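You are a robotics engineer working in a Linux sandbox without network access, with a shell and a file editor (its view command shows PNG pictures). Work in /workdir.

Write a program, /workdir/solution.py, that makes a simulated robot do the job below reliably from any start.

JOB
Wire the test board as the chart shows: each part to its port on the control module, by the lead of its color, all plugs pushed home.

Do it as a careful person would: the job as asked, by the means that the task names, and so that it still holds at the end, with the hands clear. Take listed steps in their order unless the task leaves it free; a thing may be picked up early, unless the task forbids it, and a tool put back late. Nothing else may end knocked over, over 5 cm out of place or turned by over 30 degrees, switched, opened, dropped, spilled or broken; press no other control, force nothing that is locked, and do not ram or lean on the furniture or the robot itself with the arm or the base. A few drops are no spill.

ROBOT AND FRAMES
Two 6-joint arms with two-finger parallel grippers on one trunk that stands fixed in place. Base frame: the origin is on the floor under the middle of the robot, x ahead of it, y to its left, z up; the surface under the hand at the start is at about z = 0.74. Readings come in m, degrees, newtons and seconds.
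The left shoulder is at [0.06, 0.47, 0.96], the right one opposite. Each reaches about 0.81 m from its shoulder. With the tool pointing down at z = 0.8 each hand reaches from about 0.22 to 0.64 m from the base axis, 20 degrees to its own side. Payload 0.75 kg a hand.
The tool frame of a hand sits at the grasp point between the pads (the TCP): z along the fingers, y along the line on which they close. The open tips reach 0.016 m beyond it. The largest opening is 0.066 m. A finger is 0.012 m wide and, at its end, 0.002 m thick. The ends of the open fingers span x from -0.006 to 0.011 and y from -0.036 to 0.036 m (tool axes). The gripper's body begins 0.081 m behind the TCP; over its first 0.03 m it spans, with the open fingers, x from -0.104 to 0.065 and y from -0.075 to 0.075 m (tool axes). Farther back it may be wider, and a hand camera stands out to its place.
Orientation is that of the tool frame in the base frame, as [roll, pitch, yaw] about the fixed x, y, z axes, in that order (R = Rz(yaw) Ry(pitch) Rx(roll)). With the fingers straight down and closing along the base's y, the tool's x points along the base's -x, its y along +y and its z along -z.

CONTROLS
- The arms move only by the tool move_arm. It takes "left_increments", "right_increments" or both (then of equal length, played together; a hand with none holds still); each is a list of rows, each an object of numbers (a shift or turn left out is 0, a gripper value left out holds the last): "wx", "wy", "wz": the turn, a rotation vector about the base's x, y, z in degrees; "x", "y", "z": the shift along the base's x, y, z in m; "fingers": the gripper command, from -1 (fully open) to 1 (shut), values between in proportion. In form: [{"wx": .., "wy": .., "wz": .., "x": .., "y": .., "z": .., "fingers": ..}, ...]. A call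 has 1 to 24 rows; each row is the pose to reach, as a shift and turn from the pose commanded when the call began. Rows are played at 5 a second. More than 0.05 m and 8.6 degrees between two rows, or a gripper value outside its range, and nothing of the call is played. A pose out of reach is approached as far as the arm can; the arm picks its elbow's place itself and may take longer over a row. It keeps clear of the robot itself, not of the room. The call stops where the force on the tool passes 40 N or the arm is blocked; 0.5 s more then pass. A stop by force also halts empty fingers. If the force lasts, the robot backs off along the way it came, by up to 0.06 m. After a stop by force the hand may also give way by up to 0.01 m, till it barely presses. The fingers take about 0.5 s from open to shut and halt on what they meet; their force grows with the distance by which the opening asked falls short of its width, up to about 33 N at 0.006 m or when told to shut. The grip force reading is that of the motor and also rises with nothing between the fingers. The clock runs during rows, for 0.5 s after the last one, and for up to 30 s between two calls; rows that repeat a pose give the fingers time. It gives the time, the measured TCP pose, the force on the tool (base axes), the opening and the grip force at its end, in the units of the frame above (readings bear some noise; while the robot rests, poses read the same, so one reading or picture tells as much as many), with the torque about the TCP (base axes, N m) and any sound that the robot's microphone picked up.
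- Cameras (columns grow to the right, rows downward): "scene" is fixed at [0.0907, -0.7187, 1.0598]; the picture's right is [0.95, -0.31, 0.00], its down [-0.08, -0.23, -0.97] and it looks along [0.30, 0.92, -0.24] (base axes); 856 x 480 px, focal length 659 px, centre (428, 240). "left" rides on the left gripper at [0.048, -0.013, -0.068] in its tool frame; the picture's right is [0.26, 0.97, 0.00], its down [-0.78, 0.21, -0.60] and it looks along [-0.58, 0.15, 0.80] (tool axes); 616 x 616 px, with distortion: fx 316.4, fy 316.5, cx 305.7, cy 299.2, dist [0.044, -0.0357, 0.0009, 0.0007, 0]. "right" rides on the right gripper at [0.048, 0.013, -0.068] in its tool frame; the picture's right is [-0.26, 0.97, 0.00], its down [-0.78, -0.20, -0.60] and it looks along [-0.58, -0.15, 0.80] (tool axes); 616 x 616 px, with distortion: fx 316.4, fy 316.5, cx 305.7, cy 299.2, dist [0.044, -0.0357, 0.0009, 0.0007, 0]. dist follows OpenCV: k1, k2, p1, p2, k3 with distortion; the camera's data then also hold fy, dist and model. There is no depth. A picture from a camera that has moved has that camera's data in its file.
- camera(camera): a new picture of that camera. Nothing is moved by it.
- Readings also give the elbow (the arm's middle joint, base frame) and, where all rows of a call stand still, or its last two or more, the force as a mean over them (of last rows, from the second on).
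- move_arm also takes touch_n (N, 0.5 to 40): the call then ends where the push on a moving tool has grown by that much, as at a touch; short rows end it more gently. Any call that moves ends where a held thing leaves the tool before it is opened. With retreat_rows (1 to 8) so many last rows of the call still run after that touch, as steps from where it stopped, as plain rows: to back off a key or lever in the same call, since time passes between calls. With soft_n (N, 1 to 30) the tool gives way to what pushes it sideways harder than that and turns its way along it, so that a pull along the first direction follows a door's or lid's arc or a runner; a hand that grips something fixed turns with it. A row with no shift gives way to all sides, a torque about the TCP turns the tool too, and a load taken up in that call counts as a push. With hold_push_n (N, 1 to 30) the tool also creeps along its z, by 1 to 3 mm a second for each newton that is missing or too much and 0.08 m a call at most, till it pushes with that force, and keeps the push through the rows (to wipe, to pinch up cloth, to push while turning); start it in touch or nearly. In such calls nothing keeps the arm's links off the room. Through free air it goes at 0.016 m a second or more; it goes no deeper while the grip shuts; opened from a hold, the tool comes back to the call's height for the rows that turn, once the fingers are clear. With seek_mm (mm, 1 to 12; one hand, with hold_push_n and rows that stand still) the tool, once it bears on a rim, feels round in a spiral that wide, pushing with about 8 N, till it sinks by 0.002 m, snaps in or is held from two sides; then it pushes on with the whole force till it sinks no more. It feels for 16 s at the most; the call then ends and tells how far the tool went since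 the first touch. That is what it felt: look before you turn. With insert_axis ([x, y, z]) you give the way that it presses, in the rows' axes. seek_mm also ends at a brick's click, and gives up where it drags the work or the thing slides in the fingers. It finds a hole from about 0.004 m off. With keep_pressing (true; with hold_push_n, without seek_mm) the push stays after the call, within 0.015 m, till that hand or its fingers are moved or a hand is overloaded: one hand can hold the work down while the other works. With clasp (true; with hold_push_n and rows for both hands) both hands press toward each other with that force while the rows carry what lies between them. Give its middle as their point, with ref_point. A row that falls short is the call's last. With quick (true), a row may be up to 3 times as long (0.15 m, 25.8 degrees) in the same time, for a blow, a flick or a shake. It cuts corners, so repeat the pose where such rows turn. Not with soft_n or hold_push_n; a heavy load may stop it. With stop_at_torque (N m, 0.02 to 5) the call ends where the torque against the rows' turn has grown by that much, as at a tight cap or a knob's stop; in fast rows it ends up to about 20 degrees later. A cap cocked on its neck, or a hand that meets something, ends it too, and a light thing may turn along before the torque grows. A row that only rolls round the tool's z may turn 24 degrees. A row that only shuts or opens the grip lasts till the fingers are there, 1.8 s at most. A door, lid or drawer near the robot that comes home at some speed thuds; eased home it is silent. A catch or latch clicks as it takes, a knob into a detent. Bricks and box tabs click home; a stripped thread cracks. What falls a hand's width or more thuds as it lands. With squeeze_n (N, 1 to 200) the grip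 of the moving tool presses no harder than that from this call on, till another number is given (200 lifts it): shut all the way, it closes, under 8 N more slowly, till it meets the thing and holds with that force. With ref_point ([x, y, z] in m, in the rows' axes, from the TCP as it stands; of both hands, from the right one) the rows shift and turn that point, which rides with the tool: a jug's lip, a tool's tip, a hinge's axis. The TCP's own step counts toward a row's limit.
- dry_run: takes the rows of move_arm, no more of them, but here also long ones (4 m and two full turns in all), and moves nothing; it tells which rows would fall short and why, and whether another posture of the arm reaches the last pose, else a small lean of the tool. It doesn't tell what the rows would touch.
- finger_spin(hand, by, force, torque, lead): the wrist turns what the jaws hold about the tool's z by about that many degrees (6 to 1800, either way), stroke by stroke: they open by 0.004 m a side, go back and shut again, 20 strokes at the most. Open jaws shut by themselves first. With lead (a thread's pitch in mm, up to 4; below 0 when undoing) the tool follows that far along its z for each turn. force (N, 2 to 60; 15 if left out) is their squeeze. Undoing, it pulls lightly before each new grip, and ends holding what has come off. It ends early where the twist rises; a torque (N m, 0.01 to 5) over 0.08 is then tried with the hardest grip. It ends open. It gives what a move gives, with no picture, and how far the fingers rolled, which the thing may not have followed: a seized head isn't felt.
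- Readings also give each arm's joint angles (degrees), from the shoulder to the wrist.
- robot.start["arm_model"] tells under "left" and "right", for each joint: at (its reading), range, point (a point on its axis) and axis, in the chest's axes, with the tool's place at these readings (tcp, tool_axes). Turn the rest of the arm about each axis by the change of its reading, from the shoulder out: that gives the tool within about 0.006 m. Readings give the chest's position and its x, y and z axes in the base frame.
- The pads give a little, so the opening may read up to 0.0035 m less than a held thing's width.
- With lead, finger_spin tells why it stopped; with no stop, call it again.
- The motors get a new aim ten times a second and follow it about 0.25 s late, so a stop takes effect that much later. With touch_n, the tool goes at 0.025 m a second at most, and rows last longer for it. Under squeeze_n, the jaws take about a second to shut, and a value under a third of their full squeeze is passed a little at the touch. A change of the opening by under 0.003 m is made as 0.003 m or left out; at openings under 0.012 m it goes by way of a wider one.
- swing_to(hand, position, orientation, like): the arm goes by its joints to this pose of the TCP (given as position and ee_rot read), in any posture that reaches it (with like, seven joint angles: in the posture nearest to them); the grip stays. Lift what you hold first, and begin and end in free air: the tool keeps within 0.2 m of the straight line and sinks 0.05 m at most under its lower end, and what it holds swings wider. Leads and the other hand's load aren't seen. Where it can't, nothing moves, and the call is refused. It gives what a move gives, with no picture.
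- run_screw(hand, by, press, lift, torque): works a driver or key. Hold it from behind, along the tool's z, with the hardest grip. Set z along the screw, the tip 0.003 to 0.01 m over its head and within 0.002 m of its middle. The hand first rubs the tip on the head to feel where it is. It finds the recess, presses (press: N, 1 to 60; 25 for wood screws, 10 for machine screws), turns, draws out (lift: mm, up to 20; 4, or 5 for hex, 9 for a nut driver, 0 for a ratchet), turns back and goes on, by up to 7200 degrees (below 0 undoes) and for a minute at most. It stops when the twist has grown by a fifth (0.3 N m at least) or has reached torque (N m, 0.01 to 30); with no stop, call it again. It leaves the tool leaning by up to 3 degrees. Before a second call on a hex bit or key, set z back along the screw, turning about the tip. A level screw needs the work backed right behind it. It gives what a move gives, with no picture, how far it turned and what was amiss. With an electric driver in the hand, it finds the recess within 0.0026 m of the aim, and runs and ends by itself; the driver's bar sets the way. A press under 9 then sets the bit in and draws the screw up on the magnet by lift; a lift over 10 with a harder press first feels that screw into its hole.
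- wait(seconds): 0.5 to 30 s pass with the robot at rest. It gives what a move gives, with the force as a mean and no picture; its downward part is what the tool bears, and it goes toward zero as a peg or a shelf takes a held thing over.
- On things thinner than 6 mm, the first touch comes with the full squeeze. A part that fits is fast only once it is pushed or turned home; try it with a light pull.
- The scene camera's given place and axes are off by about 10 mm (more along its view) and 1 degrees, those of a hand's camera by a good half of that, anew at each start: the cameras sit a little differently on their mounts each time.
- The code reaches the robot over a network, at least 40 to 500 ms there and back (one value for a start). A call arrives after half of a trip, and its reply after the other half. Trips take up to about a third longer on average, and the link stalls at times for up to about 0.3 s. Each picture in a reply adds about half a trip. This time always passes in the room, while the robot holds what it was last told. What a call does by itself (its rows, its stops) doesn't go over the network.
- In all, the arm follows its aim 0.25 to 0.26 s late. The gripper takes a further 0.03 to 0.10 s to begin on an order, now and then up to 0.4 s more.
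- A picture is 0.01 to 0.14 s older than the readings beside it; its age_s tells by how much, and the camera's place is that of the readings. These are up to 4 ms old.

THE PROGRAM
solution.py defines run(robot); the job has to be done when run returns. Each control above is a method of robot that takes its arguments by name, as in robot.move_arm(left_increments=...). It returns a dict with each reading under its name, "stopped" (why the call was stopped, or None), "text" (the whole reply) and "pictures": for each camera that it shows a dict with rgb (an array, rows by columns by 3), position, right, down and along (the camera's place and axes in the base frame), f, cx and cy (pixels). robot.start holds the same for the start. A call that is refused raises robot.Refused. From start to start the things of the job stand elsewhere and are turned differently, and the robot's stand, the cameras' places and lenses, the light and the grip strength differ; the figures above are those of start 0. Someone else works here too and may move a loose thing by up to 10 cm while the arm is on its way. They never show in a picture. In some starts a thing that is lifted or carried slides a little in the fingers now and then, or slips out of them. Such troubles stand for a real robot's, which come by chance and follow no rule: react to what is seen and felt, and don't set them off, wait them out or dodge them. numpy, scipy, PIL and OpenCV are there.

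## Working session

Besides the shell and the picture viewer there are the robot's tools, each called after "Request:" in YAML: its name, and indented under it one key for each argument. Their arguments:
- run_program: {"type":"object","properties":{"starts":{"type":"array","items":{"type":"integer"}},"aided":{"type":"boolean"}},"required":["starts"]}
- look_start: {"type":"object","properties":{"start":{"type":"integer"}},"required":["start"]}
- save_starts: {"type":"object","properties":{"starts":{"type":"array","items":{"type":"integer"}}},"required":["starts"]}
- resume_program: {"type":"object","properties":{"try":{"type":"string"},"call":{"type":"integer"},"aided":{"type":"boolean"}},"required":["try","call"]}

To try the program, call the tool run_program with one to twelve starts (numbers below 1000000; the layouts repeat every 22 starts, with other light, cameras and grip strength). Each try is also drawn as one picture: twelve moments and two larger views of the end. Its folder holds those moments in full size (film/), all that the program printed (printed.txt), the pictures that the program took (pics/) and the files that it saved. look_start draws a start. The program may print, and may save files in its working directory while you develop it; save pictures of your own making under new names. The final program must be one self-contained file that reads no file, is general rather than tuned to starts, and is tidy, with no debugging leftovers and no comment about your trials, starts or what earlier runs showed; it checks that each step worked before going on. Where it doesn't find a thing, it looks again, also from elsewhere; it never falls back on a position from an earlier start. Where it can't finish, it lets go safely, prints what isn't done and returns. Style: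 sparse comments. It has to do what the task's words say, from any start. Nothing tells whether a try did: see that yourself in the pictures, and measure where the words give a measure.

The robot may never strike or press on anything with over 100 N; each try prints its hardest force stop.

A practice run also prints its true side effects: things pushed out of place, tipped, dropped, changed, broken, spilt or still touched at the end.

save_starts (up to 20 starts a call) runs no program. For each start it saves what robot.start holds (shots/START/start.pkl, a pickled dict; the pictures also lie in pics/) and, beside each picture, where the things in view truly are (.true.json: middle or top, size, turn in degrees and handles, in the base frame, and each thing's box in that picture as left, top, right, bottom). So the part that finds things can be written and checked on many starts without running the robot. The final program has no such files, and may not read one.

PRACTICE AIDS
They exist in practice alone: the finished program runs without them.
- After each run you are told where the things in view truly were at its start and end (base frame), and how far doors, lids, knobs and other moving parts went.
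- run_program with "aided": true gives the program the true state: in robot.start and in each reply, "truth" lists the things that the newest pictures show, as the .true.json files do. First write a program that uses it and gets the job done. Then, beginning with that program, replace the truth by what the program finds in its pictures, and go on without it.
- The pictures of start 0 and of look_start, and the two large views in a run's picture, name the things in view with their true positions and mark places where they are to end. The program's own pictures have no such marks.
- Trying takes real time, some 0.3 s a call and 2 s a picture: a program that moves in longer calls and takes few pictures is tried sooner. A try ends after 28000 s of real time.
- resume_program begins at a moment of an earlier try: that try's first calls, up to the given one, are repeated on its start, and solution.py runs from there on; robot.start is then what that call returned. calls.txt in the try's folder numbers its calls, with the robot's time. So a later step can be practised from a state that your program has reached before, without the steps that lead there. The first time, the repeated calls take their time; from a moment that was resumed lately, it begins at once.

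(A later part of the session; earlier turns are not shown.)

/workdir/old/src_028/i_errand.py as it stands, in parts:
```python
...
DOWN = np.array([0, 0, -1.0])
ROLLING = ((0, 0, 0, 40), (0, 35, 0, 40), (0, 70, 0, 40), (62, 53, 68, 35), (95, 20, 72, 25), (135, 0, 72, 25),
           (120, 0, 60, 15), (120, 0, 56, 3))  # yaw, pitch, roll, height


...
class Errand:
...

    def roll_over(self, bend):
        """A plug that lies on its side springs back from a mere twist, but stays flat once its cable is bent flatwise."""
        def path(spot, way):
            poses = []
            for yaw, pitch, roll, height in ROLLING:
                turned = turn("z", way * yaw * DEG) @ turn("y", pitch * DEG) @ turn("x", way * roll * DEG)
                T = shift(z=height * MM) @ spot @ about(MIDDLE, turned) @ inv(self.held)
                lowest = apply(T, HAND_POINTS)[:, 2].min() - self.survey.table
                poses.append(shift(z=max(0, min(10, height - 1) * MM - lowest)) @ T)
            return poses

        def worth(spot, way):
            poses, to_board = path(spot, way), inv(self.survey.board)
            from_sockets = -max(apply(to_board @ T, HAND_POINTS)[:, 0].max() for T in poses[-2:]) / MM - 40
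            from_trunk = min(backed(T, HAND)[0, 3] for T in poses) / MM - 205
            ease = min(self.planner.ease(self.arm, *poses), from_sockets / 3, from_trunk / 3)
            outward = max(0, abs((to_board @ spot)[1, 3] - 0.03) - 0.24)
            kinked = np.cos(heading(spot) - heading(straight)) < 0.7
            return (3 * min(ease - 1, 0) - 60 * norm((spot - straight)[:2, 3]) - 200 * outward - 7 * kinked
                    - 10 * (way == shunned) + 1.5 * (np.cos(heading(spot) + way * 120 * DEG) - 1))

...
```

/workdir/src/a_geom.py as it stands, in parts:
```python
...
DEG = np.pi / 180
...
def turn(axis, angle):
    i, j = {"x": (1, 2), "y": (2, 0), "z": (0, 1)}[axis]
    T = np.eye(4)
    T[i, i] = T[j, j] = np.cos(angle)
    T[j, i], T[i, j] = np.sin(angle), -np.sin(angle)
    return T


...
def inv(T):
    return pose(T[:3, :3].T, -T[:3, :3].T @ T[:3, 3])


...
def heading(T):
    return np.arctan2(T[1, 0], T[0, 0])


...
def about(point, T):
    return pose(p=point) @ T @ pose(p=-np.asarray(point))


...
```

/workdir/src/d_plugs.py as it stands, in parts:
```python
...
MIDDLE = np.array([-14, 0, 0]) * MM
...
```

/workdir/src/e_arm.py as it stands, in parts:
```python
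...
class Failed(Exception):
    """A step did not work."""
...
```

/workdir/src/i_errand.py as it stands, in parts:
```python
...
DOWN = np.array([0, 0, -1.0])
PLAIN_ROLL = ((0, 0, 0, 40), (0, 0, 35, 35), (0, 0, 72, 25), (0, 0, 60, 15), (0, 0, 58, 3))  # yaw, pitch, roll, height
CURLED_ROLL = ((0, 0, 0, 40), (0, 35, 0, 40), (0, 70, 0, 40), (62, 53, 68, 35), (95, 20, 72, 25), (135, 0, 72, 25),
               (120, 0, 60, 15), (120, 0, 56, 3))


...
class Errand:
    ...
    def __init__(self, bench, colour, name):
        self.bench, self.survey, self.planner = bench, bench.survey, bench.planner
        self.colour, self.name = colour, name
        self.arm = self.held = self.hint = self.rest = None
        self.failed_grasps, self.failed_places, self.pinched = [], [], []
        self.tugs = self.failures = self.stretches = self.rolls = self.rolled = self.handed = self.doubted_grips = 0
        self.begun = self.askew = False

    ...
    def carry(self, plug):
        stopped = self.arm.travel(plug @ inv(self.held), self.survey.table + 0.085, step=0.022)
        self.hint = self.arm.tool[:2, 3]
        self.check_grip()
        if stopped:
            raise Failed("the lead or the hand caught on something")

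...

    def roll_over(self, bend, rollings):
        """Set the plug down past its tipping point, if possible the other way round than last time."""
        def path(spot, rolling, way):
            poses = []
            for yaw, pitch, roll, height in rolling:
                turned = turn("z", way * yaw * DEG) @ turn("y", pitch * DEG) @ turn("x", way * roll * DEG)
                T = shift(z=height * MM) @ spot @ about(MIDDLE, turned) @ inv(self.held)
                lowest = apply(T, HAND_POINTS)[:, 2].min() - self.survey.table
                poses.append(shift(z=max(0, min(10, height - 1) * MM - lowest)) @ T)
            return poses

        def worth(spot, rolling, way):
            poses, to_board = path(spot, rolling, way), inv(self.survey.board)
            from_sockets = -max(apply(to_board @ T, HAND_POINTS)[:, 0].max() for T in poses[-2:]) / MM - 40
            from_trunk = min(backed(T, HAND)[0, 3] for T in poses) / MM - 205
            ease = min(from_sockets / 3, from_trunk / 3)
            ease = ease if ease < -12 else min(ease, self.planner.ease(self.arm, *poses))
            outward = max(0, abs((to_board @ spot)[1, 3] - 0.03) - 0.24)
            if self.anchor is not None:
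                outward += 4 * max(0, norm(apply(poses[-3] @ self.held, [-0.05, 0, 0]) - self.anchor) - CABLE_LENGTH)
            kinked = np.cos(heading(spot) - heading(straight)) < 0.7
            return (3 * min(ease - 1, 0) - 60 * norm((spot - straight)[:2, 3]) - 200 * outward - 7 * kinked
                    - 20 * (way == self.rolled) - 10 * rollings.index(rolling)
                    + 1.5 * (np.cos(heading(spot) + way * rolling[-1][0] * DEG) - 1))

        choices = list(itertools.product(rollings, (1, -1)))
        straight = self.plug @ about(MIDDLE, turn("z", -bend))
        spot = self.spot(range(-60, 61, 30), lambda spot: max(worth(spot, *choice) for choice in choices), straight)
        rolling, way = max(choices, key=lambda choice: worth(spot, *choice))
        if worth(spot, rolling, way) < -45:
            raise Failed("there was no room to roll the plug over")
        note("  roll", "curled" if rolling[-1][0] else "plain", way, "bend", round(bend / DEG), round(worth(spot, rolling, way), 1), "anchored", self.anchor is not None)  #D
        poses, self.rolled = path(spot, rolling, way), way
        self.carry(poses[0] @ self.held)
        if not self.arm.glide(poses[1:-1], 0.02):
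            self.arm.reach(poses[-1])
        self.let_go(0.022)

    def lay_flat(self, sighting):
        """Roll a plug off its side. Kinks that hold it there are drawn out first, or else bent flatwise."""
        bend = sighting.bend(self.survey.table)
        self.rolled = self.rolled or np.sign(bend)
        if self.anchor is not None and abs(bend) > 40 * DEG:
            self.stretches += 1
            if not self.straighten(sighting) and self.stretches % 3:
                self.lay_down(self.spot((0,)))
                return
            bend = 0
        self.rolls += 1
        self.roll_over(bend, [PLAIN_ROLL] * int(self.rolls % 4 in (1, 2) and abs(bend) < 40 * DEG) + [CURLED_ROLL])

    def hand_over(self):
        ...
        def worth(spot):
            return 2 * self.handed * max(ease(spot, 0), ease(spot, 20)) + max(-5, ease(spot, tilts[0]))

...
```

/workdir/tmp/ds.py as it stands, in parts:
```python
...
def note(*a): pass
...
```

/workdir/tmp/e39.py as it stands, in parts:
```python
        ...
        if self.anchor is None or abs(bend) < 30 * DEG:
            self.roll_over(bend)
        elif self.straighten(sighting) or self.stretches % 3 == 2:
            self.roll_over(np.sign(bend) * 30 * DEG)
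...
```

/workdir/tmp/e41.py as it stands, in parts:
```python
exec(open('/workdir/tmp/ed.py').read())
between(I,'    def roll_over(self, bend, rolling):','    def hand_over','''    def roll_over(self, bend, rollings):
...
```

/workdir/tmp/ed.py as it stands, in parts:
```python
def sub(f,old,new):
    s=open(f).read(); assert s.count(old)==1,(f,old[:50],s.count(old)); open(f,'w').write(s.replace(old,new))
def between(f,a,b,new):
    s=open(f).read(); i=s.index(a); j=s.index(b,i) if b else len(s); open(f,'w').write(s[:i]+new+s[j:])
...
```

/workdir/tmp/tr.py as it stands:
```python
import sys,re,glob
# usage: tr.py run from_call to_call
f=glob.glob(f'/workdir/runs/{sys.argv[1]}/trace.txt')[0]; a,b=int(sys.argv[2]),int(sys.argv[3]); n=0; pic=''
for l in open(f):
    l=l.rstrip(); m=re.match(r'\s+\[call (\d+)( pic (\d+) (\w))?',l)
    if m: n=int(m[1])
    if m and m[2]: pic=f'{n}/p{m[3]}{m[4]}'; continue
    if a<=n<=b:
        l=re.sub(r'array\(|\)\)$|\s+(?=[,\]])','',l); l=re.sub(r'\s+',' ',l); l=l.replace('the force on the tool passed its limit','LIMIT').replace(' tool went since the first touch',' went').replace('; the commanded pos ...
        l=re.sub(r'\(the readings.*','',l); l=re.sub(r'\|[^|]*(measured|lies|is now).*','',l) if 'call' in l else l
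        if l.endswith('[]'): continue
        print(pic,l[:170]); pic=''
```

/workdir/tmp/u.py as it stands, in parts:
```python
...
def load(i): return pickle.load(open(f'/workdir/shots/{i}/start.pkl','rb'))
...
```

View /workdir/tmp/v.png

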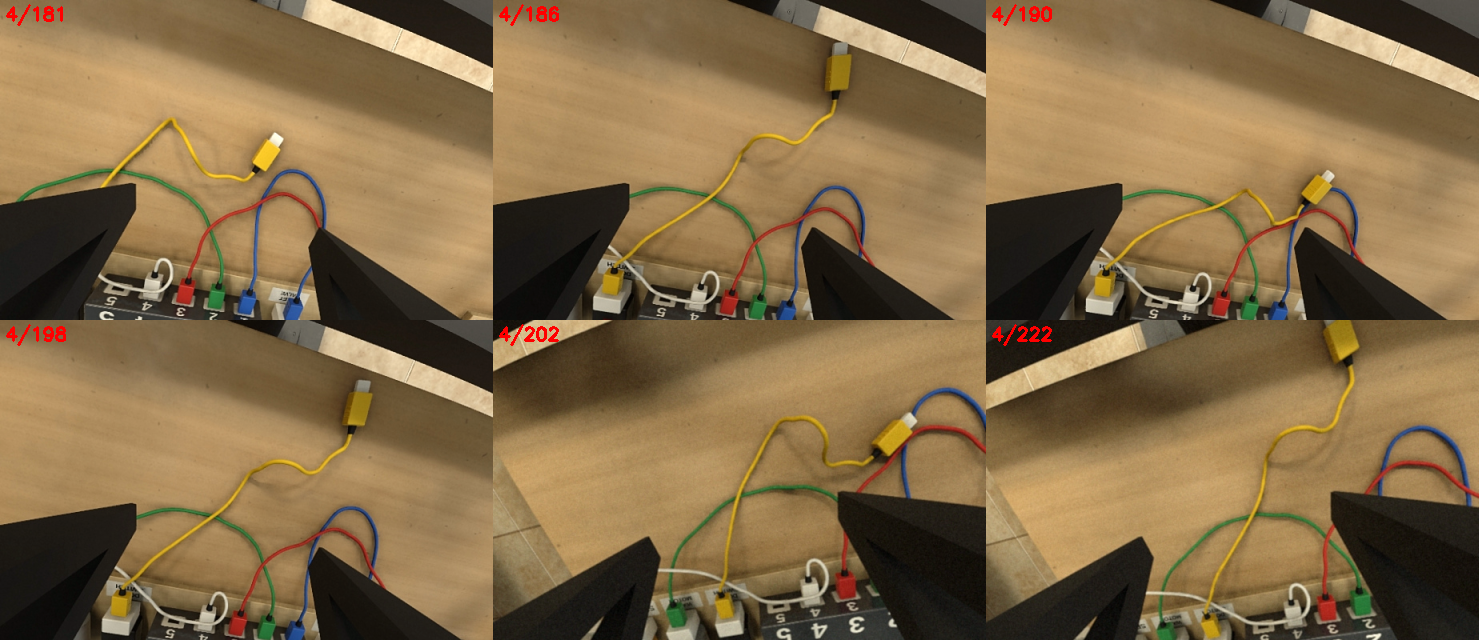

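```bash
cd /workdir && python3 tmp/tr.py 030_start6 400 552 | grep -E "take|spot|tug|FAILED|straighten|roll|place|refit" | cut -c1-150; echo; python3 tmp/tr.py 030_start10 500 1300 | grep -E "take white|spot|tug white|FAILED|straighten|roll|refit" | cut -c1-150 | tail -40
```

```text
  take red (324 172 743 | r1 p-0 h-115) left 35 for port 3
420/p101l  refit 0.47 False (320 171 759 | r8 p3 h-112) [-2.9 -1.3 14.9]
 FAILED red port 3 the plug was not where it had been seen
  take red (312 162 743 | r-0 p0 h-117) left 25 for port 3
434/p107l  refit 0.56 False (314 161 761 | r1 p25 h-108) [ 3.9 -1.5 11.9]
 FAILED red port 3 the plug was not where it had been seen
  take red (311 158 749 | r-3 p44 h-121) left 40 for port 3
  tug red (311 158 749 | r-3 p44 h-121) left [328. 198. 735.] yaw 62 tilt 0 opening 0.016 [ 6.9 39.4 0.]
  take red (304 156 750 | r-2 p40 h-117) left 40 for port 3
473/p117l  refit 0.46 False (304 149 747 | r59 p-0 h-117) [-1.1 -9.6 5.5]
 FAILED red port 3 the plug was not where it had been seen
  take red (304 157 749 | r-4 p-12 h-112) left 30 for port 3
484/p121l  refit 0.55 False (295 127 750 | r3 p18 h-99) [ -5.9 -30.5 -6.2]
 FAILED red port 3 the plug was not where it had been seen
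  take red (294 148 743 | r0 p-1 h-119) left -20 for port 3
  tug red (294 148 743 | r0 p-1 h-119) left [313. 180. 735.] yaw 42 tilt 0 opening 0.016 [20. 34.6 0.]
  take red (304 189 748 | r3 p-1 h-116) left -20 for port 3
510/p125l  refit 0.63 False (307 193 753 | r-3 p44 h-117) [ 4.2 7.4 -4.8]
 FAILED red port 3 the plug was not where it had been seen
  take red (305 196 743 | r-0 p0 h-111) left 0 for port 3
522/p130l  refit 0.42 False (309 196 752 | r-6 p-39 h-120) [ 3. 3.2 17.4]
 FAILED red port 3 the plug was not where it had been seen
  take yellow (297 -195 742 | r-1 p-1 h-85) right 35 for door switch
529/p132r  refit 1.0 True (299 -197 742 | r-1 p-0 h-86) [ 1.3 -2.1 0.3]
  place (0.0, 35, (None, 0.03, 0)) (0.0, 35)
531/p133r  refit 0.83 True (299 -198 743 | r-1 p-1 h-86) [ 0.1 -0.5 0.3]

  take white (418 21 752 | r3 p28 h100) left 20 for port 4
796/p197l  refit 0.58 False (423 19 753 | r-6 p31 h95) [ 6. -2.3 0.2]
 FAILED white port 4 the plug was not where it had been seen
  take white (419 21 751 | r111 p27 h99) left 5 for port 4
802/p199l  refit 0.53 False (422 19 749 | r95 p-8 h83) [ 6.4 -0.1 6.3]
 FAILED white port 4 the plug was not where it had been seen
  take white (419 21 752 | r111 p27 h99) left 10 for port 4
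  tug white (419 21 752 | r111 p27 h99) right [432. -13. 735.] yaw -81 tilt 12 opening 0.019 [ -6.9 -39.4 0.]
  take white (421 -10 749 | r99 p-1 h80) right 15 for port 4
820/p203r  refit 0.92 True (423 -11 748 | r47 p4 h79) [ 2.9 -1.8 -2.3]
822/p204r  refit 0.94 True (423 -13 748 | r47 p3 h79) [-0.4 -1.3 -0.4]
  spot (417 -222 743 | r0 p0 h134) -26.8
  roll curled 1 bend 5 -26.8 anchored True
  take white (380 -162 749 | r69 p12 h-171) right 5 for port 4
835/p206r  refit 0.85 True (382 -164 749 | r65 p12 h-172) [ 2.1 -2.5 0.4]
837/p207r  refit 0.9 True (382 -165 750 | r72 p13 h-171) [ 0.5 -1. 0.1]
  straighten 39.0 bend -294 (283 18 790 | r0 p0 h-174)
842/p208r  spot (279 1 743 | r0 p0 h-175) 0
  take white (303 -22 749 | r58 p-7 h162) right 15 for port 4
853/p210r  refit 0.54 False (303 -24 755 | r12 p27 h156) [ 2.2 -0.6 -1.9]
 FAILED white port 4 the plug was not where it had been seen
  take white (302 -22 751 | r51 p-5 h166) right 0 for port 4
863/p213r  refit 0.52 False (302 -21 746 | r-37 p8 h-178) [-1. -2.5 -8.]
 FAILED white port 4 the plug was not where it had been seen
  take white (301 -21 757 | r-23 p31 h166) right 35 for port 4
  tug white (301 -21 757 | r-23 p31 h166) right [341. -33. 735.] yaw -33 tilt 0 opening 0.016 [ -6.9 -39.4 0.]
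  take white (300 -48 743 | r92 p-0 h160) right 25 for port 4
893/p218r  refit 0.62 False (305 -51 757 | r9 p27 h143) [ 8.8 -0. 7.3]
 FAILED white port 4 the plug was not where it had been seen
  take white (299 -50 755 | r16 p32 h160) right 35 for port 4
901/p220r  refit 0.55 False (301 -50 756 | r3 p32 h152) [3.6 1.8 1.3]
 FAILED white port 4 the plug was not where it had been seen
  take white (299 -51 752 | r73 p-4 h158) right -5 for port 4
  tug white (299 -51 752 | r73 p-4 h158) right [335. -65. 735.] yaw -22 tilt 0 opening 0.016 [ -6.9 -39.4 0.]
  take white (289 -80 752 | r56 p-6 h-177) right -10 for port 4
952/p234r  refit 0.59 False (291 -82 751 | r1 p31 h-173) [ 3.9 -2.4 -10.]
 FAILED white port 4 the plug was not where it had been seen
  take white (290 -80 751 | r58 p-9 h-178) right -15 for port 4
960/p236r  refit 0.62 True (291 -82 751 | r4 p30 h-173) [ 3.5 -3.1 -9.5]
  tug white (290 -80 751 | r58 p-9 h-178) right [347. -84. 735.] yaw -19 tilt 0 opening 0.016 [ 6.9 39.4 0.]
```

```bash
cd /workdir && cat src/d_plugs.py
```

```text
# ---------------------------------------------------------------- plugs
# A plug's frame: origin in the middle of its front face, x along its nose, z up. Sizes in mm.

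BODY = np.array([[-28.0, -9, -8], [0, 9, 8]])
NOSE = np.array([[0.0, -6.3, -3.15], [10, 6.3, 3.15]])
BOOT_END, BOOT_RADII, ROUNDING = -36.0, (4.1, 3.0), 1.2
MIDDLE = np.array([-14, 0, 0]) * MM
COLOURED, DARK, WHITE = 0, 1, 2
POSTURES = ((8, 0, 0), (9, 90, 0), (14, 0, 0), (13, 0, 15), (13, 0, -15), (14, 90, 0), (22, 0, 0), (19, 0, 30),
            (19, 0, -30), (14, 90, 15), (14, 90, -15), (13, 30, 0), (13, -30, 0), (13, 60, 0), (13, -60, 0))
CONTRASTS = {"red": (0.54, -1, 0.46), "green": (-0.65, 1, -0.3), "blue": (-0.5, 0, 0.8), "yellow": (0, 0.68, -0.8)}
SEEMS_NEARER = {"blue": 1.4, "white": 0.7, "yellow": 0.3}  # Against the dark fingers, these colours look larger.


def outline(eye, box, rounding, layer):
    """The edges of a rounded box that are its outline from the eye."""
    box = box + [[rounding], [-rounding]]
    facing = np.array([eye < box[0], eye > box[1]])
    rows = []
    for axis, s, t in itertools.product(range(3), (0, 1), (0, 1)):
        j, k = (axis + 1) % 3, (axis + 2) % 3
        if facing[s, j] != facing[t, k]:
            ends = box.copy()
            ends[:, j], ends[:, k] = box[s, j], box[t, k]
            rows += edge(*ends, box.mean(0) - ends.mean(0), 0.8, 1.2, rounding, 1, layer, layer)
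    return rows


def plug_edges(T):
    eye = inv(T)[:3, 3] / MM
    rows = outline(eye, BODY, ROUNDING, COLOURED) + outline(eye, NOSE, 0.8, WHITE)
    toward = np.arctan2(eye[2], eye[1])
    spokes = [np.array([0, np.cos(toward + a), np.sin(toward + a)]) for a in np.arange(-90, 91, 22.5) * DEG]
    for s in (spokes[0], spokes[-1]):
        rows += edge([BODY[0, 0], 0, 0] + BOOT_RADII[0] * s, [BOOT_END, 0, 0] + BOOT_RADII[1] * s, -s,
                     0.8, 1.0, 0, 1, DARK, DARK)
    if eye[0] < BODY[0, 0]:
        rows += [np.r_[([BODY[0, 0], 0, 0] + BOOT_RADII[0] * s) * MM, np.cross(s, [1, 0, 0]), -s, 0, 1, DARK, DARK]
                 for s in spokes[1:-1]]
    E = np.array(rows)
    hidden = behind(eye * MM, E[:, :3], [BODY * MM]) & (E[:, 12] != COLOURED)
    tail = np.array([[BOOT_END - 12, -4.5, -4.5], [BODY[0, 0], 4.5, 4.5]])
    hidden |= behind(eye * MM, E[:, :3], [tail * MM, NOSE * MM]) & (E[:, 12] == COLOURED)
    return E[~hidden]


def colourfulness(rgb, colour):
    """About 1 on plastic of that colour; 0 or less on wood, black and the other colours."""
    r, g, b = np.moveaxis(np.log(np.maximum(rgb, 0) + 12), -1, 0)
    red, blue = r - g, b - g
    if colour == "red":
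        return (red + 0.7 * blue) / 0.9
    if colour == "green":
        return (-red - 0.35 * blue - 0.6 * np.maximum(blue, 0) - 0.5 * np.maximum(-blue - 0.7, 0)) / 0.7
    if colour == "blue":
        return (blue - 0.5 * red) / 0.75
    if colour == "yellow":
        return (-blue - 0.25 - 1.2 * np.maximum(np.abs(red - 0.18) - 0.1, 0)) / 0.9
    return 0.8 * (b - 4.8) + 2 * (0.3 - np.hypot(red, blue))


def plug_images(view, colour):
    """Images in which the body, the boot and the nose stand out. A white body may also be lighter or darker."""
    if colour == "white":
        bodies = [0.9 * view.rgb.min(2) - 0.4 * view.rgb.max(2), 0.25 * view.rgb.mean(2), -0.25 * view.rgb.mean(2)]
    else:
        bodies = [view.rgb @ np.float32(CONTRASTS[colour])]
    return np.array([[body, -0.5 * view.rgb.max(2), 0.5 * view.rgb.min(2)] for body in bodies])


def corners(box):
    return np.array(list(itertools.product(*np.array(box).T)))


def is_plug(fit):
    """Whether the body's outline was found, and a boot or a nose with it."""
    found, seen = np.array([fit.share_of(layer) for layer in (COLOURED, DARK, WHITE)]).T
    return bool(seen[0] > 45 and found[0] > 0.6 * seen[0] and found[1:].sum() > max(6, 0.45 * seen[1:].sum()))


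def merit(fit):
    return fit.count * (fit.share - 0.3)


def lying(place, yaw, roll=0.0, pitch=0.0):
    return flat(*place, yaw) @ turn("y", pitch) @ turn("x", roll) @ pose(p=-MIDDLE)


def plug_at(view, images, slope, place, headings, radius, roll, pitch, give):
    """Fit of a plug that lies with its middle near a place, with one of these headings."""
    best, to_camera = [], inv(view.T)
    scale = view.focal[0] / apply(to_camera, place)[2]
    steps = np.linspace(-radius, radius, 2 * min(10, int(radius * scale / 1.5) + 1) + 1) * scale
    shifts = np.array(list(itertools.product(steps, steps)))
    middle = view.pixels(apply(to_camera, place))
    for yaw in headings:
        T = to_camera @ lying(place, yaw, roll, pitch)
        edges = plug_edges(T)
        u, n, _ = project_edges(view, edges, T)
        score = edge_score(slope, edges, u + shifts[:, None], n, 4)
        best.append((score.max(), yaw, shifts[score.argmax()]))
    _, yaw, offset = max(best, key=lambda b: b[0])
    prior = to_camera @ lying(view.on_level([middle + offset], place[2])[0], yaw, roll, pitch)
    reach = float(np.clip(2 * MM * scale, 2.5, 8))
    spread = np.array([2 * give * DEG, 2 * give * DEG, 10 * DEG, 5 * MM, 5 * MM, min(5, 2.5 * give) * MM])
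    spread = spread[[0, 2, 1, 3, 5, 4]] if abs(roll) > 45 * DEG else spread
    return Fit(view, images, plug_edges, prior, spread, (reach, 0.7 * reach, max(2, 0.5 * reach), 2), 1.2, None, MIDDLE)


def plug_near(view, images, slope, place, table, headings, radius):
    """The best fit near a place: flat on the table, on its side, or propped up on something."""
    def worth(fit):
        return fit.share * min(fit.count, 60) * (1 + 0.2 * is_plug(fit)) * (1 + 0.08 * (fit in fits[:2]))

    pixel = view.pixels(apply(inv(view.T), place))
    fits = []
    for height, roll, pitch in POSTURES:
        middle = view.on_level([pixel], table + height * MM)[0]
        fits.append(plug_at(view, images, slope, middle, headings, radius, roll * DEG, pitch * DEG, 1 if height < 10 else 4))
        if len(fits) in (2, 6) and any(fit.share > 0.82 and is_plug(fit) for fit in fits):
            break
    return max(fits, key=worth)


def held_edges(T):
    """The edges of a plug in the fingers: not its nose, nor the one that the nearer finger hides."""
    E = plug_edges(T)
    hidden = (E[:, 1] * np.sign(inv(T)[1, 3]) > 0.007) & (E[:, 2] < 0) & (np.abs(E[:, 3]) > 0.5)
    return E[~hidden & (E[:, 12] != WHITE)]


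def held_plug(view, colour, prior, pad):
    """Fit of the plug between the fingers, where it can slide and pitch about the pads."""
    def fit_from(T):
        return Fit(view, images, held_edges, T, [0.5 * DEG, 5 * DEG, 0.5 * DEG, 2 * MM, 0.3 * MM, 1.5 * MM],
                   (4, 3, 2, 2), 1.2, None, pad)

    view = copy.copy(view)
    view.blocked = np.zeros_like(view.blocked)
    images = plug_images(view, colour)
    slope, fits = slopes(view, images), [fit_from(prior)]
    for pitches, reach in ((range(-12, 13, 4), 6), (range(-56, 57, 7), 14)):
        steps = np.linspace(-reach, reach, 19) * MM
        slips = np.array([[x, 0, z] for x in steps for z in steps])
        best = []
        for pitch in pitches:
            T = prior @ about(pad, turn("y", pitch * DEG))
            edges = held_edges(T)
            u = view.pixels(apply(T, edges[:, :3] + slips[:, None]))
            score = edge_score(slope, edges, u, project_edges(view, edges, T)[1], 4)
            best.append((score.max(), T @ pose(p=slips[score.argmax()])))
        fits += [fit_from(T) for _, T in sorted(best, key=lambda b: -b[0])[:3]]
        if max(fit.share for fit in fits) > 0.78:
            break
    fit = max(fits, key=lambda fit: fit.share * min(fit.count, 50))
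    ray = apply(fit.T, MIDDLE)
    fit.T = pose(p=SEEMS_NEARER.get(colour, 0) * MM * ray / norm(ray)) @ fit.T
    return fit


def seated_plug(view, colour, socket):
    """Fit of a plug that sticks in a socket (camera frame); None if there is none."""
    def model(T):
        edges = plug_edges(T)
        return edges[edges[:, 12] != WHITE]

    images = plug_images(view, colour)
    fits = [Fit(view, images, model, socket @ shift(-out * MM),
                [1 * DEG, 2 * DEG, 1.5 * DEG, 3 * MM, 0.5 * MM, 0.5 * MM], (4, 3, 2, 2), 1.2)
            for out in (0, 3, 6)]
    fit = max(fits, key=merit)
    return fit if fit.share > 0.5 and fit.count > 30 else None


class Map:
    """The bench from above, a pixel to the millimetre."""

    LOW, SIZE = np.array([0.10, -0.45]), (560, 1120)

    @classmethod
    def of(cls, view, image, z):
        X = np.dstack([*(np.indices(cls.SIZE) * MM + cls.LOW[:, None, None]), np.full(cls.SIZE, z)])
        X = apply(inv(view.T), X[::4, ::4])
        u = np.where(X[..., 2:] > 0.02, view.pixels(X), -999).astype(np.float32)
        u = cv2.warpAffine(u, np.float32([[4, 0, 0], [0, 4, 0]]), cls.SIZE[::-1], borderMode=cv2.BORDER_REPLICATE)
        return cv2.remap(image, u, None, cv2.INTER_LINEAR)

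    @classmethod
    def place(cls, cell):
        return cls.LOW + np.asarray(cell) * MM

    @classmethod
    def cell(cls, place):
        return np.clip(np.round((np.asarray(place)[..., :2] - cls.LOW) / MM).astype(int), 0, np.array(cls.SIZE) - 1)


def coloured(view, colour):
    return (cv2.GaussianBlur(colourfulness(view.rgb, colour), (0, 0), 0.8) > 0.42) & (view.blocked == 0)


def find_plugs(view, colour, table, mask):
    """Fits of the plugs that lie on the table, given the pixels of their colour."""
    plan = Map.of(view, mask.astype(np.uint8) * 255, table + 0.011) > 127
    cores = cv2.erode(plan.astype(np.uint8), disc(5))
    count, _, stats, centres = cv2.connectedComponentsWithStats(cores)
    blobs = [i for i in range(1, count) if 12 < stats[i, cv2.CC_STAT_AREA] < 1500]
    if not blobs:
        return []
    images = plug_images(view, colour)
    slope = slopes(view, images)
    fits = [plug_near(view, images, slope, np.r_[Map.place(centres[i][::-1]), table + 0.011], table,
                      np.arange(0, 360, 12) * DEG, 0.009) for i in blobs[:8]]
    return [fit for fit in fits if is_plug(fit)]


class Sighting:
    """A loose plug in one picture, with the masks of the leads around it and, last, of their plugs."""

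    def __init__(self, view, T, masks, colour):
        self.view, self.T, self.plug = view, T, view.T @ T
        self.middle = apply(self.plug, MIDDLE)
        nose = view.hull(apply(T, corners(NOSE) * MM), 4) > 0
        whole = view.hull(apply(T, np.r_[corners(BODY), corners([[-48, -5, -5], [-28, 5, 5]])] * MM), 4) > 0
        self.own = masks[colour] & ~nose & (view.hull(apply(T, corners(BODY) * MM), 3) == 0)
        self.others = [cv2.dilate(np.uint8(mask & ~(nose & (each == "white")) & ~(whole & (each == colour))), disc(1))
                       for each, mask in masks.items()]
        thick = disc(int(0.006 * view.focal[0] / T[2, 3]) + 1)
        self.others.append(np.max([cv2.morphologyEx(mask, cv2.MORPH_OPEN, thick) for mask in self.others], 0))

    def shows(self, X):
        """For points in the room: which leads show in their place, and which points can't be seen."""
        u = self.view.pixels(apply(inv(self.view.T), X))
        hidden = ~self.view.sees(u) | behind(inv(self.T)[:3, 3], apply(inv(self.plug), X), [BODY * MM], 0)
        return np.array([nearest(mask, u) > 0 for mask in self.others]), hidden

    def cable(self, table):
        """Rows of length from the boot, x, y and angle, for places on the plug's cable that are in sight."""
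        plan = cv2.GaussianBlur(Map.of(self.view, np.float32(self.own), table + 0.005), (0, 0), 1)
        thin = np.uint8(plan > 0.4)
        thin = (thin > 0) & (cv2.dilate(cv2.erode(thin, disc(6)), disc(10)) == 0)
        boot = self.view.on_level([self.view.pixels(apply(self.T, [BOOT_END * MM, 0, 0]))], table + 0.005)[0]
        toll, lengths = np.where(thin, 1, 3.5).astype(np.float32), np.full(Map.SIZE, 1e4, np.float32)
        lengths[tuple(Map.cell(boot))] = 0
        for _ in range(220):
            lengths = np.min([lengths, cv2.erode(lengths, disc(1)) + toll, cv2.erode(lengths, None) + 1.41 * toll], 0)
        cells, lengths, rows = np.argwhere(thin), lengths[thin], []
        for length in range(15, 220, 5):
            ring = np.abs(lengths - length) < 1.5
            if ring.any():
                apart = np.linalg.norm(cells - cells[ring][plan[thin][ring].argmax()], axis=1)
                spread = np.cov(np.c_[cells, lengths][apart < 9].T, bias=True)
                (across, along), ways = np.linalg.eigh(spread[:2, :2])
                way = ways[:, 1] * np.copysign(1, ways[:, 1] @ spread[2, :2])
                if along > max(9, 3 * across):
                    rows.append((length * MM, *Map.place(cells[apart < 4].mean(0)), np.arctan2(way[1], way[0])))
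        return rows

    def bend(self, table, anchor=None):
        """How far the plug is turned from the line that runs to it from the anchor, or else from its cable."""
        places = [row[1:3] for row in self.cable(table) if row[0] < 0.16] + ([] if anchor is None else [anchor[:2]])
        x, y = (apply(self.plug, [BOOT_END * MM, 0, 0])[:2] - np.reshape(places, (-1, 2))).T
        return heading(self.plug) - np.unwrap(np.r_[heading(self.plug), np.arctan2(y, x)])[-1]


def crowding(sightings, plug, X):
    """How much of other leads may lie at these points (plug's frame), going by all the pictures of the plug.

    Beside the plug the pictures tell little of a lead's height, and most lie low.
    """
    middle = sightings[-1].middle
    shown, possible = False, True
    for each in sightings:
        same_height = each.view.on_level([each.view.pixels(apply(each.T, MIDDLE))], middle[2])[0]
        leads, hidden = each.shows(apply(plug, X) + same_height - middle)
        shown, possible = shown | (leads & ~hidden), possible & (leads | hidden)
    weights = np.select([np.abs(X[:, 1]) < 0.006, X[:, 2] < -0.001], [3, 1.5], 0.25)
    met = shown & possible
    return float(weights @ met.any(0) + 1.5 * np.sum(met[-1] & (X[:, 2] < 0.008)))
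```

```bash
cd /workdir && python3 - <<'E'
import pickle,cv2,numpy as np
def pics(run):
    L=pickle.load(open(f'runs/{run}/log.pkl','rb')); return [e['pic'] for n,k,e in L if n=='camera']
ims=[]
for run,idx in (('030_start6',(101,107,117,125,130)),('030_start10',(197,210,218,236,234))):
    P=pics(run)
    for i in idx:
        im=cv2.imdecode(P[i]['png'],1)[...,::-1]; im=np.clip(im[120:420,150:450]*1.2,0,255).astype(np.uint8).copy()
        cv2.putText(im,f'{run[9:]}/{i}',(5,20),0,.6,(0,0,255),2); ims.append(im)
cv2.imwrite('tmp/v.png',np.vstack([np.hstack(ims[:5]),np.hstack(ims[5:])]))
E
```

```text
(no output)
```

View /workdir/tmp/v.png

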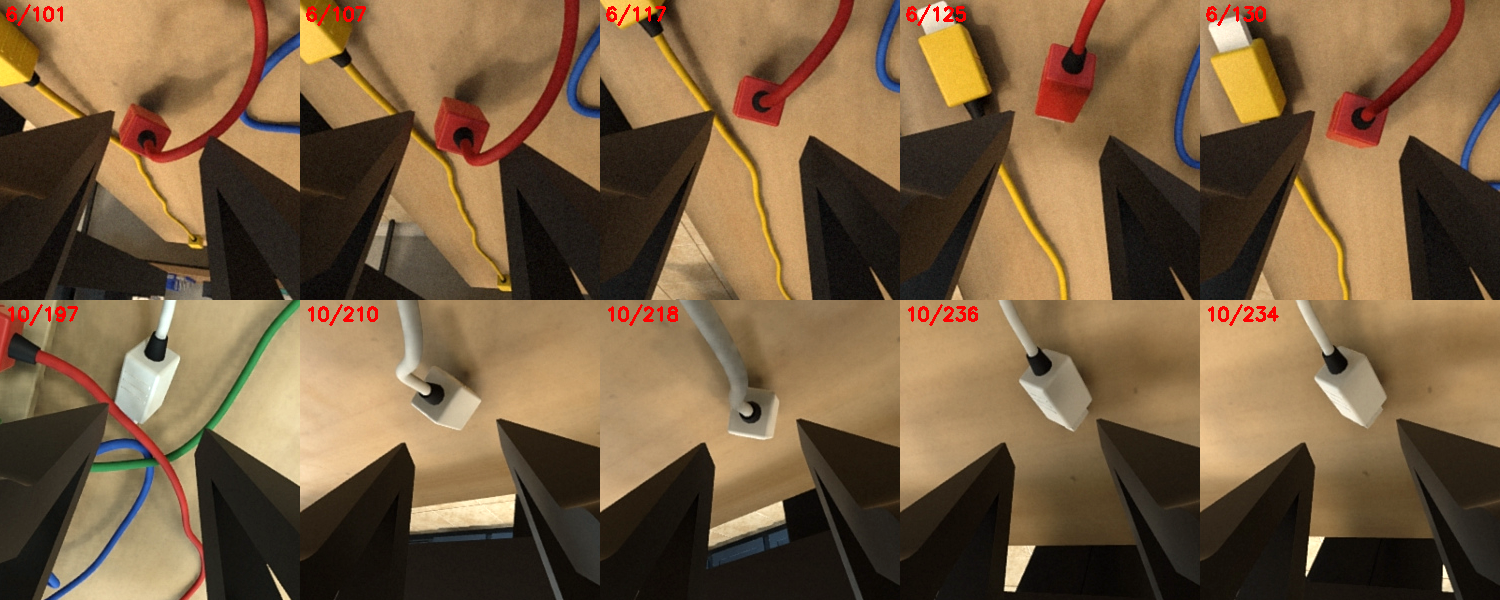

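```bash
cd /workdir && cat tmp/ed.py && cat > tmp/e42.py <<'E'
exec(open('/workdir/tmp/ed.py').read())
sub(I,'''PLAIN_ROLL = ((0, 0, 0, 40), (0, 0, 35, 35), (0, 0, 72, 25), (0, 0, 60, 15), (0, 0, 58, 3))  # yaw, pitch, roll, height
CURLED_ROLL = ((0, 0, 0, 40), (0, 35, 0, 40), (0, 70, 0, 40), (62, 53, 68, 35), (95, 20, 72, 25), (135, 0, 72, 25),
               (120, 0, 60, 15), (120, 0, 56, 3))
''','''ROLLING = ((0, 0, 0, 40), (0, 35, 0, 40), (0, 70, 0, 40), (62, 53, 68, 35), (95, 20, 72, 25), (135, 0, 72, 25),
           (120, 0, 60, 15), (120, 0, 56, 3))  # yaw, pitch, roll, height
''')
sub(I,'''    def roll_over(self, bend, rollings):
        """Set the plug down past its tipping point, if possible the other way round than last time."""
        def path(spot, rolling, way):
            poses = []
            for yaw, pitch, roll, height in rolling:
''','''    def roll_over(self, bend):
        """Curl the cable flatwise and set the plug down past its tipping point, if possible not the last way round."""
        def path(spot, way):
            poses = []
            for yaw, pitch, roll, height in ROLLING:
''')
sub(I,'''        def worth(spot, rolling, way):
            poses, to_board = path(spot, rolling, way), inv(self.survey.board)
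''','''        def worth(spot, way):
            poses, to_board = path(spot, way), inv(self.survey.board)
''')
between(I,'''                    - 20 * (way == self.rolled) - 10 * rollings''','''        self.carry(poses[0] @ self.held)''','''                    - 20 * (way == self.rolled) + 1.5 * (np.cos(heading(spot) + way * ROLLING[-1][0] * DEG) - 1))

        straight = self.plug @ about(MIDDLE, turn("z", -bend))
        spot = self.spot(range(-60, 61, 30), lambda spot: max(worth(spot, 1), worth(spot, -1)), straight)
        way = max((1, -1), key=lambda way: worth(spot, way))
        if worth(spot, way) < -45:
            raise Failed("there was no room to roll the plug over")
        note("  roll curled", way, "bend", round(bend / DEG), round(worth(spot, way), 1), "anchored", self.anchor is not None)  #D
        poses, self.rolled = path(spot, way), way
''')
sub(I,'''Kinks that hold it there are drawn out first, or else bent flatwise."""''','''Kinks that hold it there are drawn out first."""''')
sub(I,'self.stretches % 3:','self.stretches % 2:')
sub(I,'''        self.rolls += 1
        self.roll_over(bend, [PLAIN_ROLL] * int(self.rolls % 4 in (1, 2) and abs(bend) < 40 * DEG) + [CURLED_ROLL])
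''','''        self.roll_over(bend)
''')
sub(I,'self.stretches = self.rolls = self.rolled = self.handed = self.doubted_grips = 0','self.stretches = self.rolled = self.handed = self.doubted_grips = self.pushes = 0')
E
python3 tmp/e42.py; sed -n '/def roll_over/,/def hand_over/p' src/i_errand.py
```

```text
def sub(f,old,new):
    s=open(f).read(); assert s.count(old)==1,(f,old[:50],s.count(old)); open(f,'w').write(s.replace(old,new))
def between(f,a,b,new):
    s=open(f).read(); i=s.index(a); j=s.index(b,i) if b else len(s); open(f,'w').write(s[:i]+new+s[j:])
A,B,C,D,E,F,G,H,I,J=['/workdir/src/'+n+'.py' for n in 'a_geom b_edges c_models d_plugs e_arm f_room g_plan h_bench i_errand j_job'.split()]
    def roll_over(self, bend):
        """Curl the cable flatwise and set the plug down past its tipping point, if possible not the last way round."""
        def path(spot, way):
            poses = []
            for yaw, pitch, roll, height in ROLLING:
                turned = turn("z", way * yaw * DEG) @ turn("y", pitch * DEG) @ turn("x", way * roll * DEG)
                T = shift(z=height * MM) @ spot @ about(MIDDLE, turned) @ inv(self.held)
                lowest = apply(T, HAND_POINTS)[:, 2].min() - self.survey.table
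                poses.append(shift(z=max(0, min(10, height - 1) * MM - lowest)) @ T)
            return poses

        def worth(spot, way):
            poses, to_board = path(spot, way), inv(self.survey.board)
            from_sockets = -max(apply(to_board @ T, HAND_POINTS)[:, 0].max() for T in poses[-2:]) / MM - 40
            from_trunk = min(backed(T, HAND)[0, 3] for T in poses) / MM - 205
            ease = min(from_sockets / 3, from_trunk / 3)
            ease = ease if ease < -12 else min(ease, self.planner.ease(self.arm, *poses))
            outward = max(0, abs((to_board @ spot)[1, 3] - 0.03) - 0.24)
            if self.anchor is not None:
                outward += 4 * max(0, norm(apply(poses[-3] @ self.held, [-0.05, 0, 0]) - self.anchor) - CABLE_LENGTH)
            kinked = np.cos(heading(spot) - heading(straight)) < 0.7
            return (3 * min(ease - 1, 0) - 60 * norm((spot - straight)[:2, 3]) - 200 * outward - 7 * kinked
                    - 20 * (way == self.rolled) + 1.5 * (np.cos(heading(spot) + way * ROLLING[-1][0] * DEG) - 1))

        straight = self.plug @ about(MIDDLE, turn("z", -bend))
        spot = self.spot(range(-60, 61, 30), lambda spot: max(worth(spot, 1), worth(spot, -1)), straight)
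        way = max((1, -1), key=lambda way: worth(spot, way))
        if worth(spot, way) < -45:
            raise Failed("there was no room to roll the plug over")
        note("  roll curled", way, "bend", round(bend / DEG), round(worth(spot, way), 1), "anchored", self.anchor is not None)  #D
        poses, self.rolled = path(spot, way), way
        self.carry(poses[0] @ self.held)
        if not self.arm.glide(poses[1:-1], 0.02):
            self.arm.reach(poses[-1])
        self.let_go(0.022)

    def lay_flat(self, sighting):
        """Roll a plug off its side. Kinks that hold it there are drawn out first."""
        bend = sighting.bend(self.survey.table)
        self.rolled = self.rolled or np.sign(bend)
        if self.anchor is not None and abs(bend) > 40 * DEG:
            self.stretches += 1
            if not self.straighten(sighting) and self.stretches % 2:
                self.lay_down(self.spot((0,)))
                return
            bend = 0
        self.roll_over(bend)

    def hand_over(self):
```

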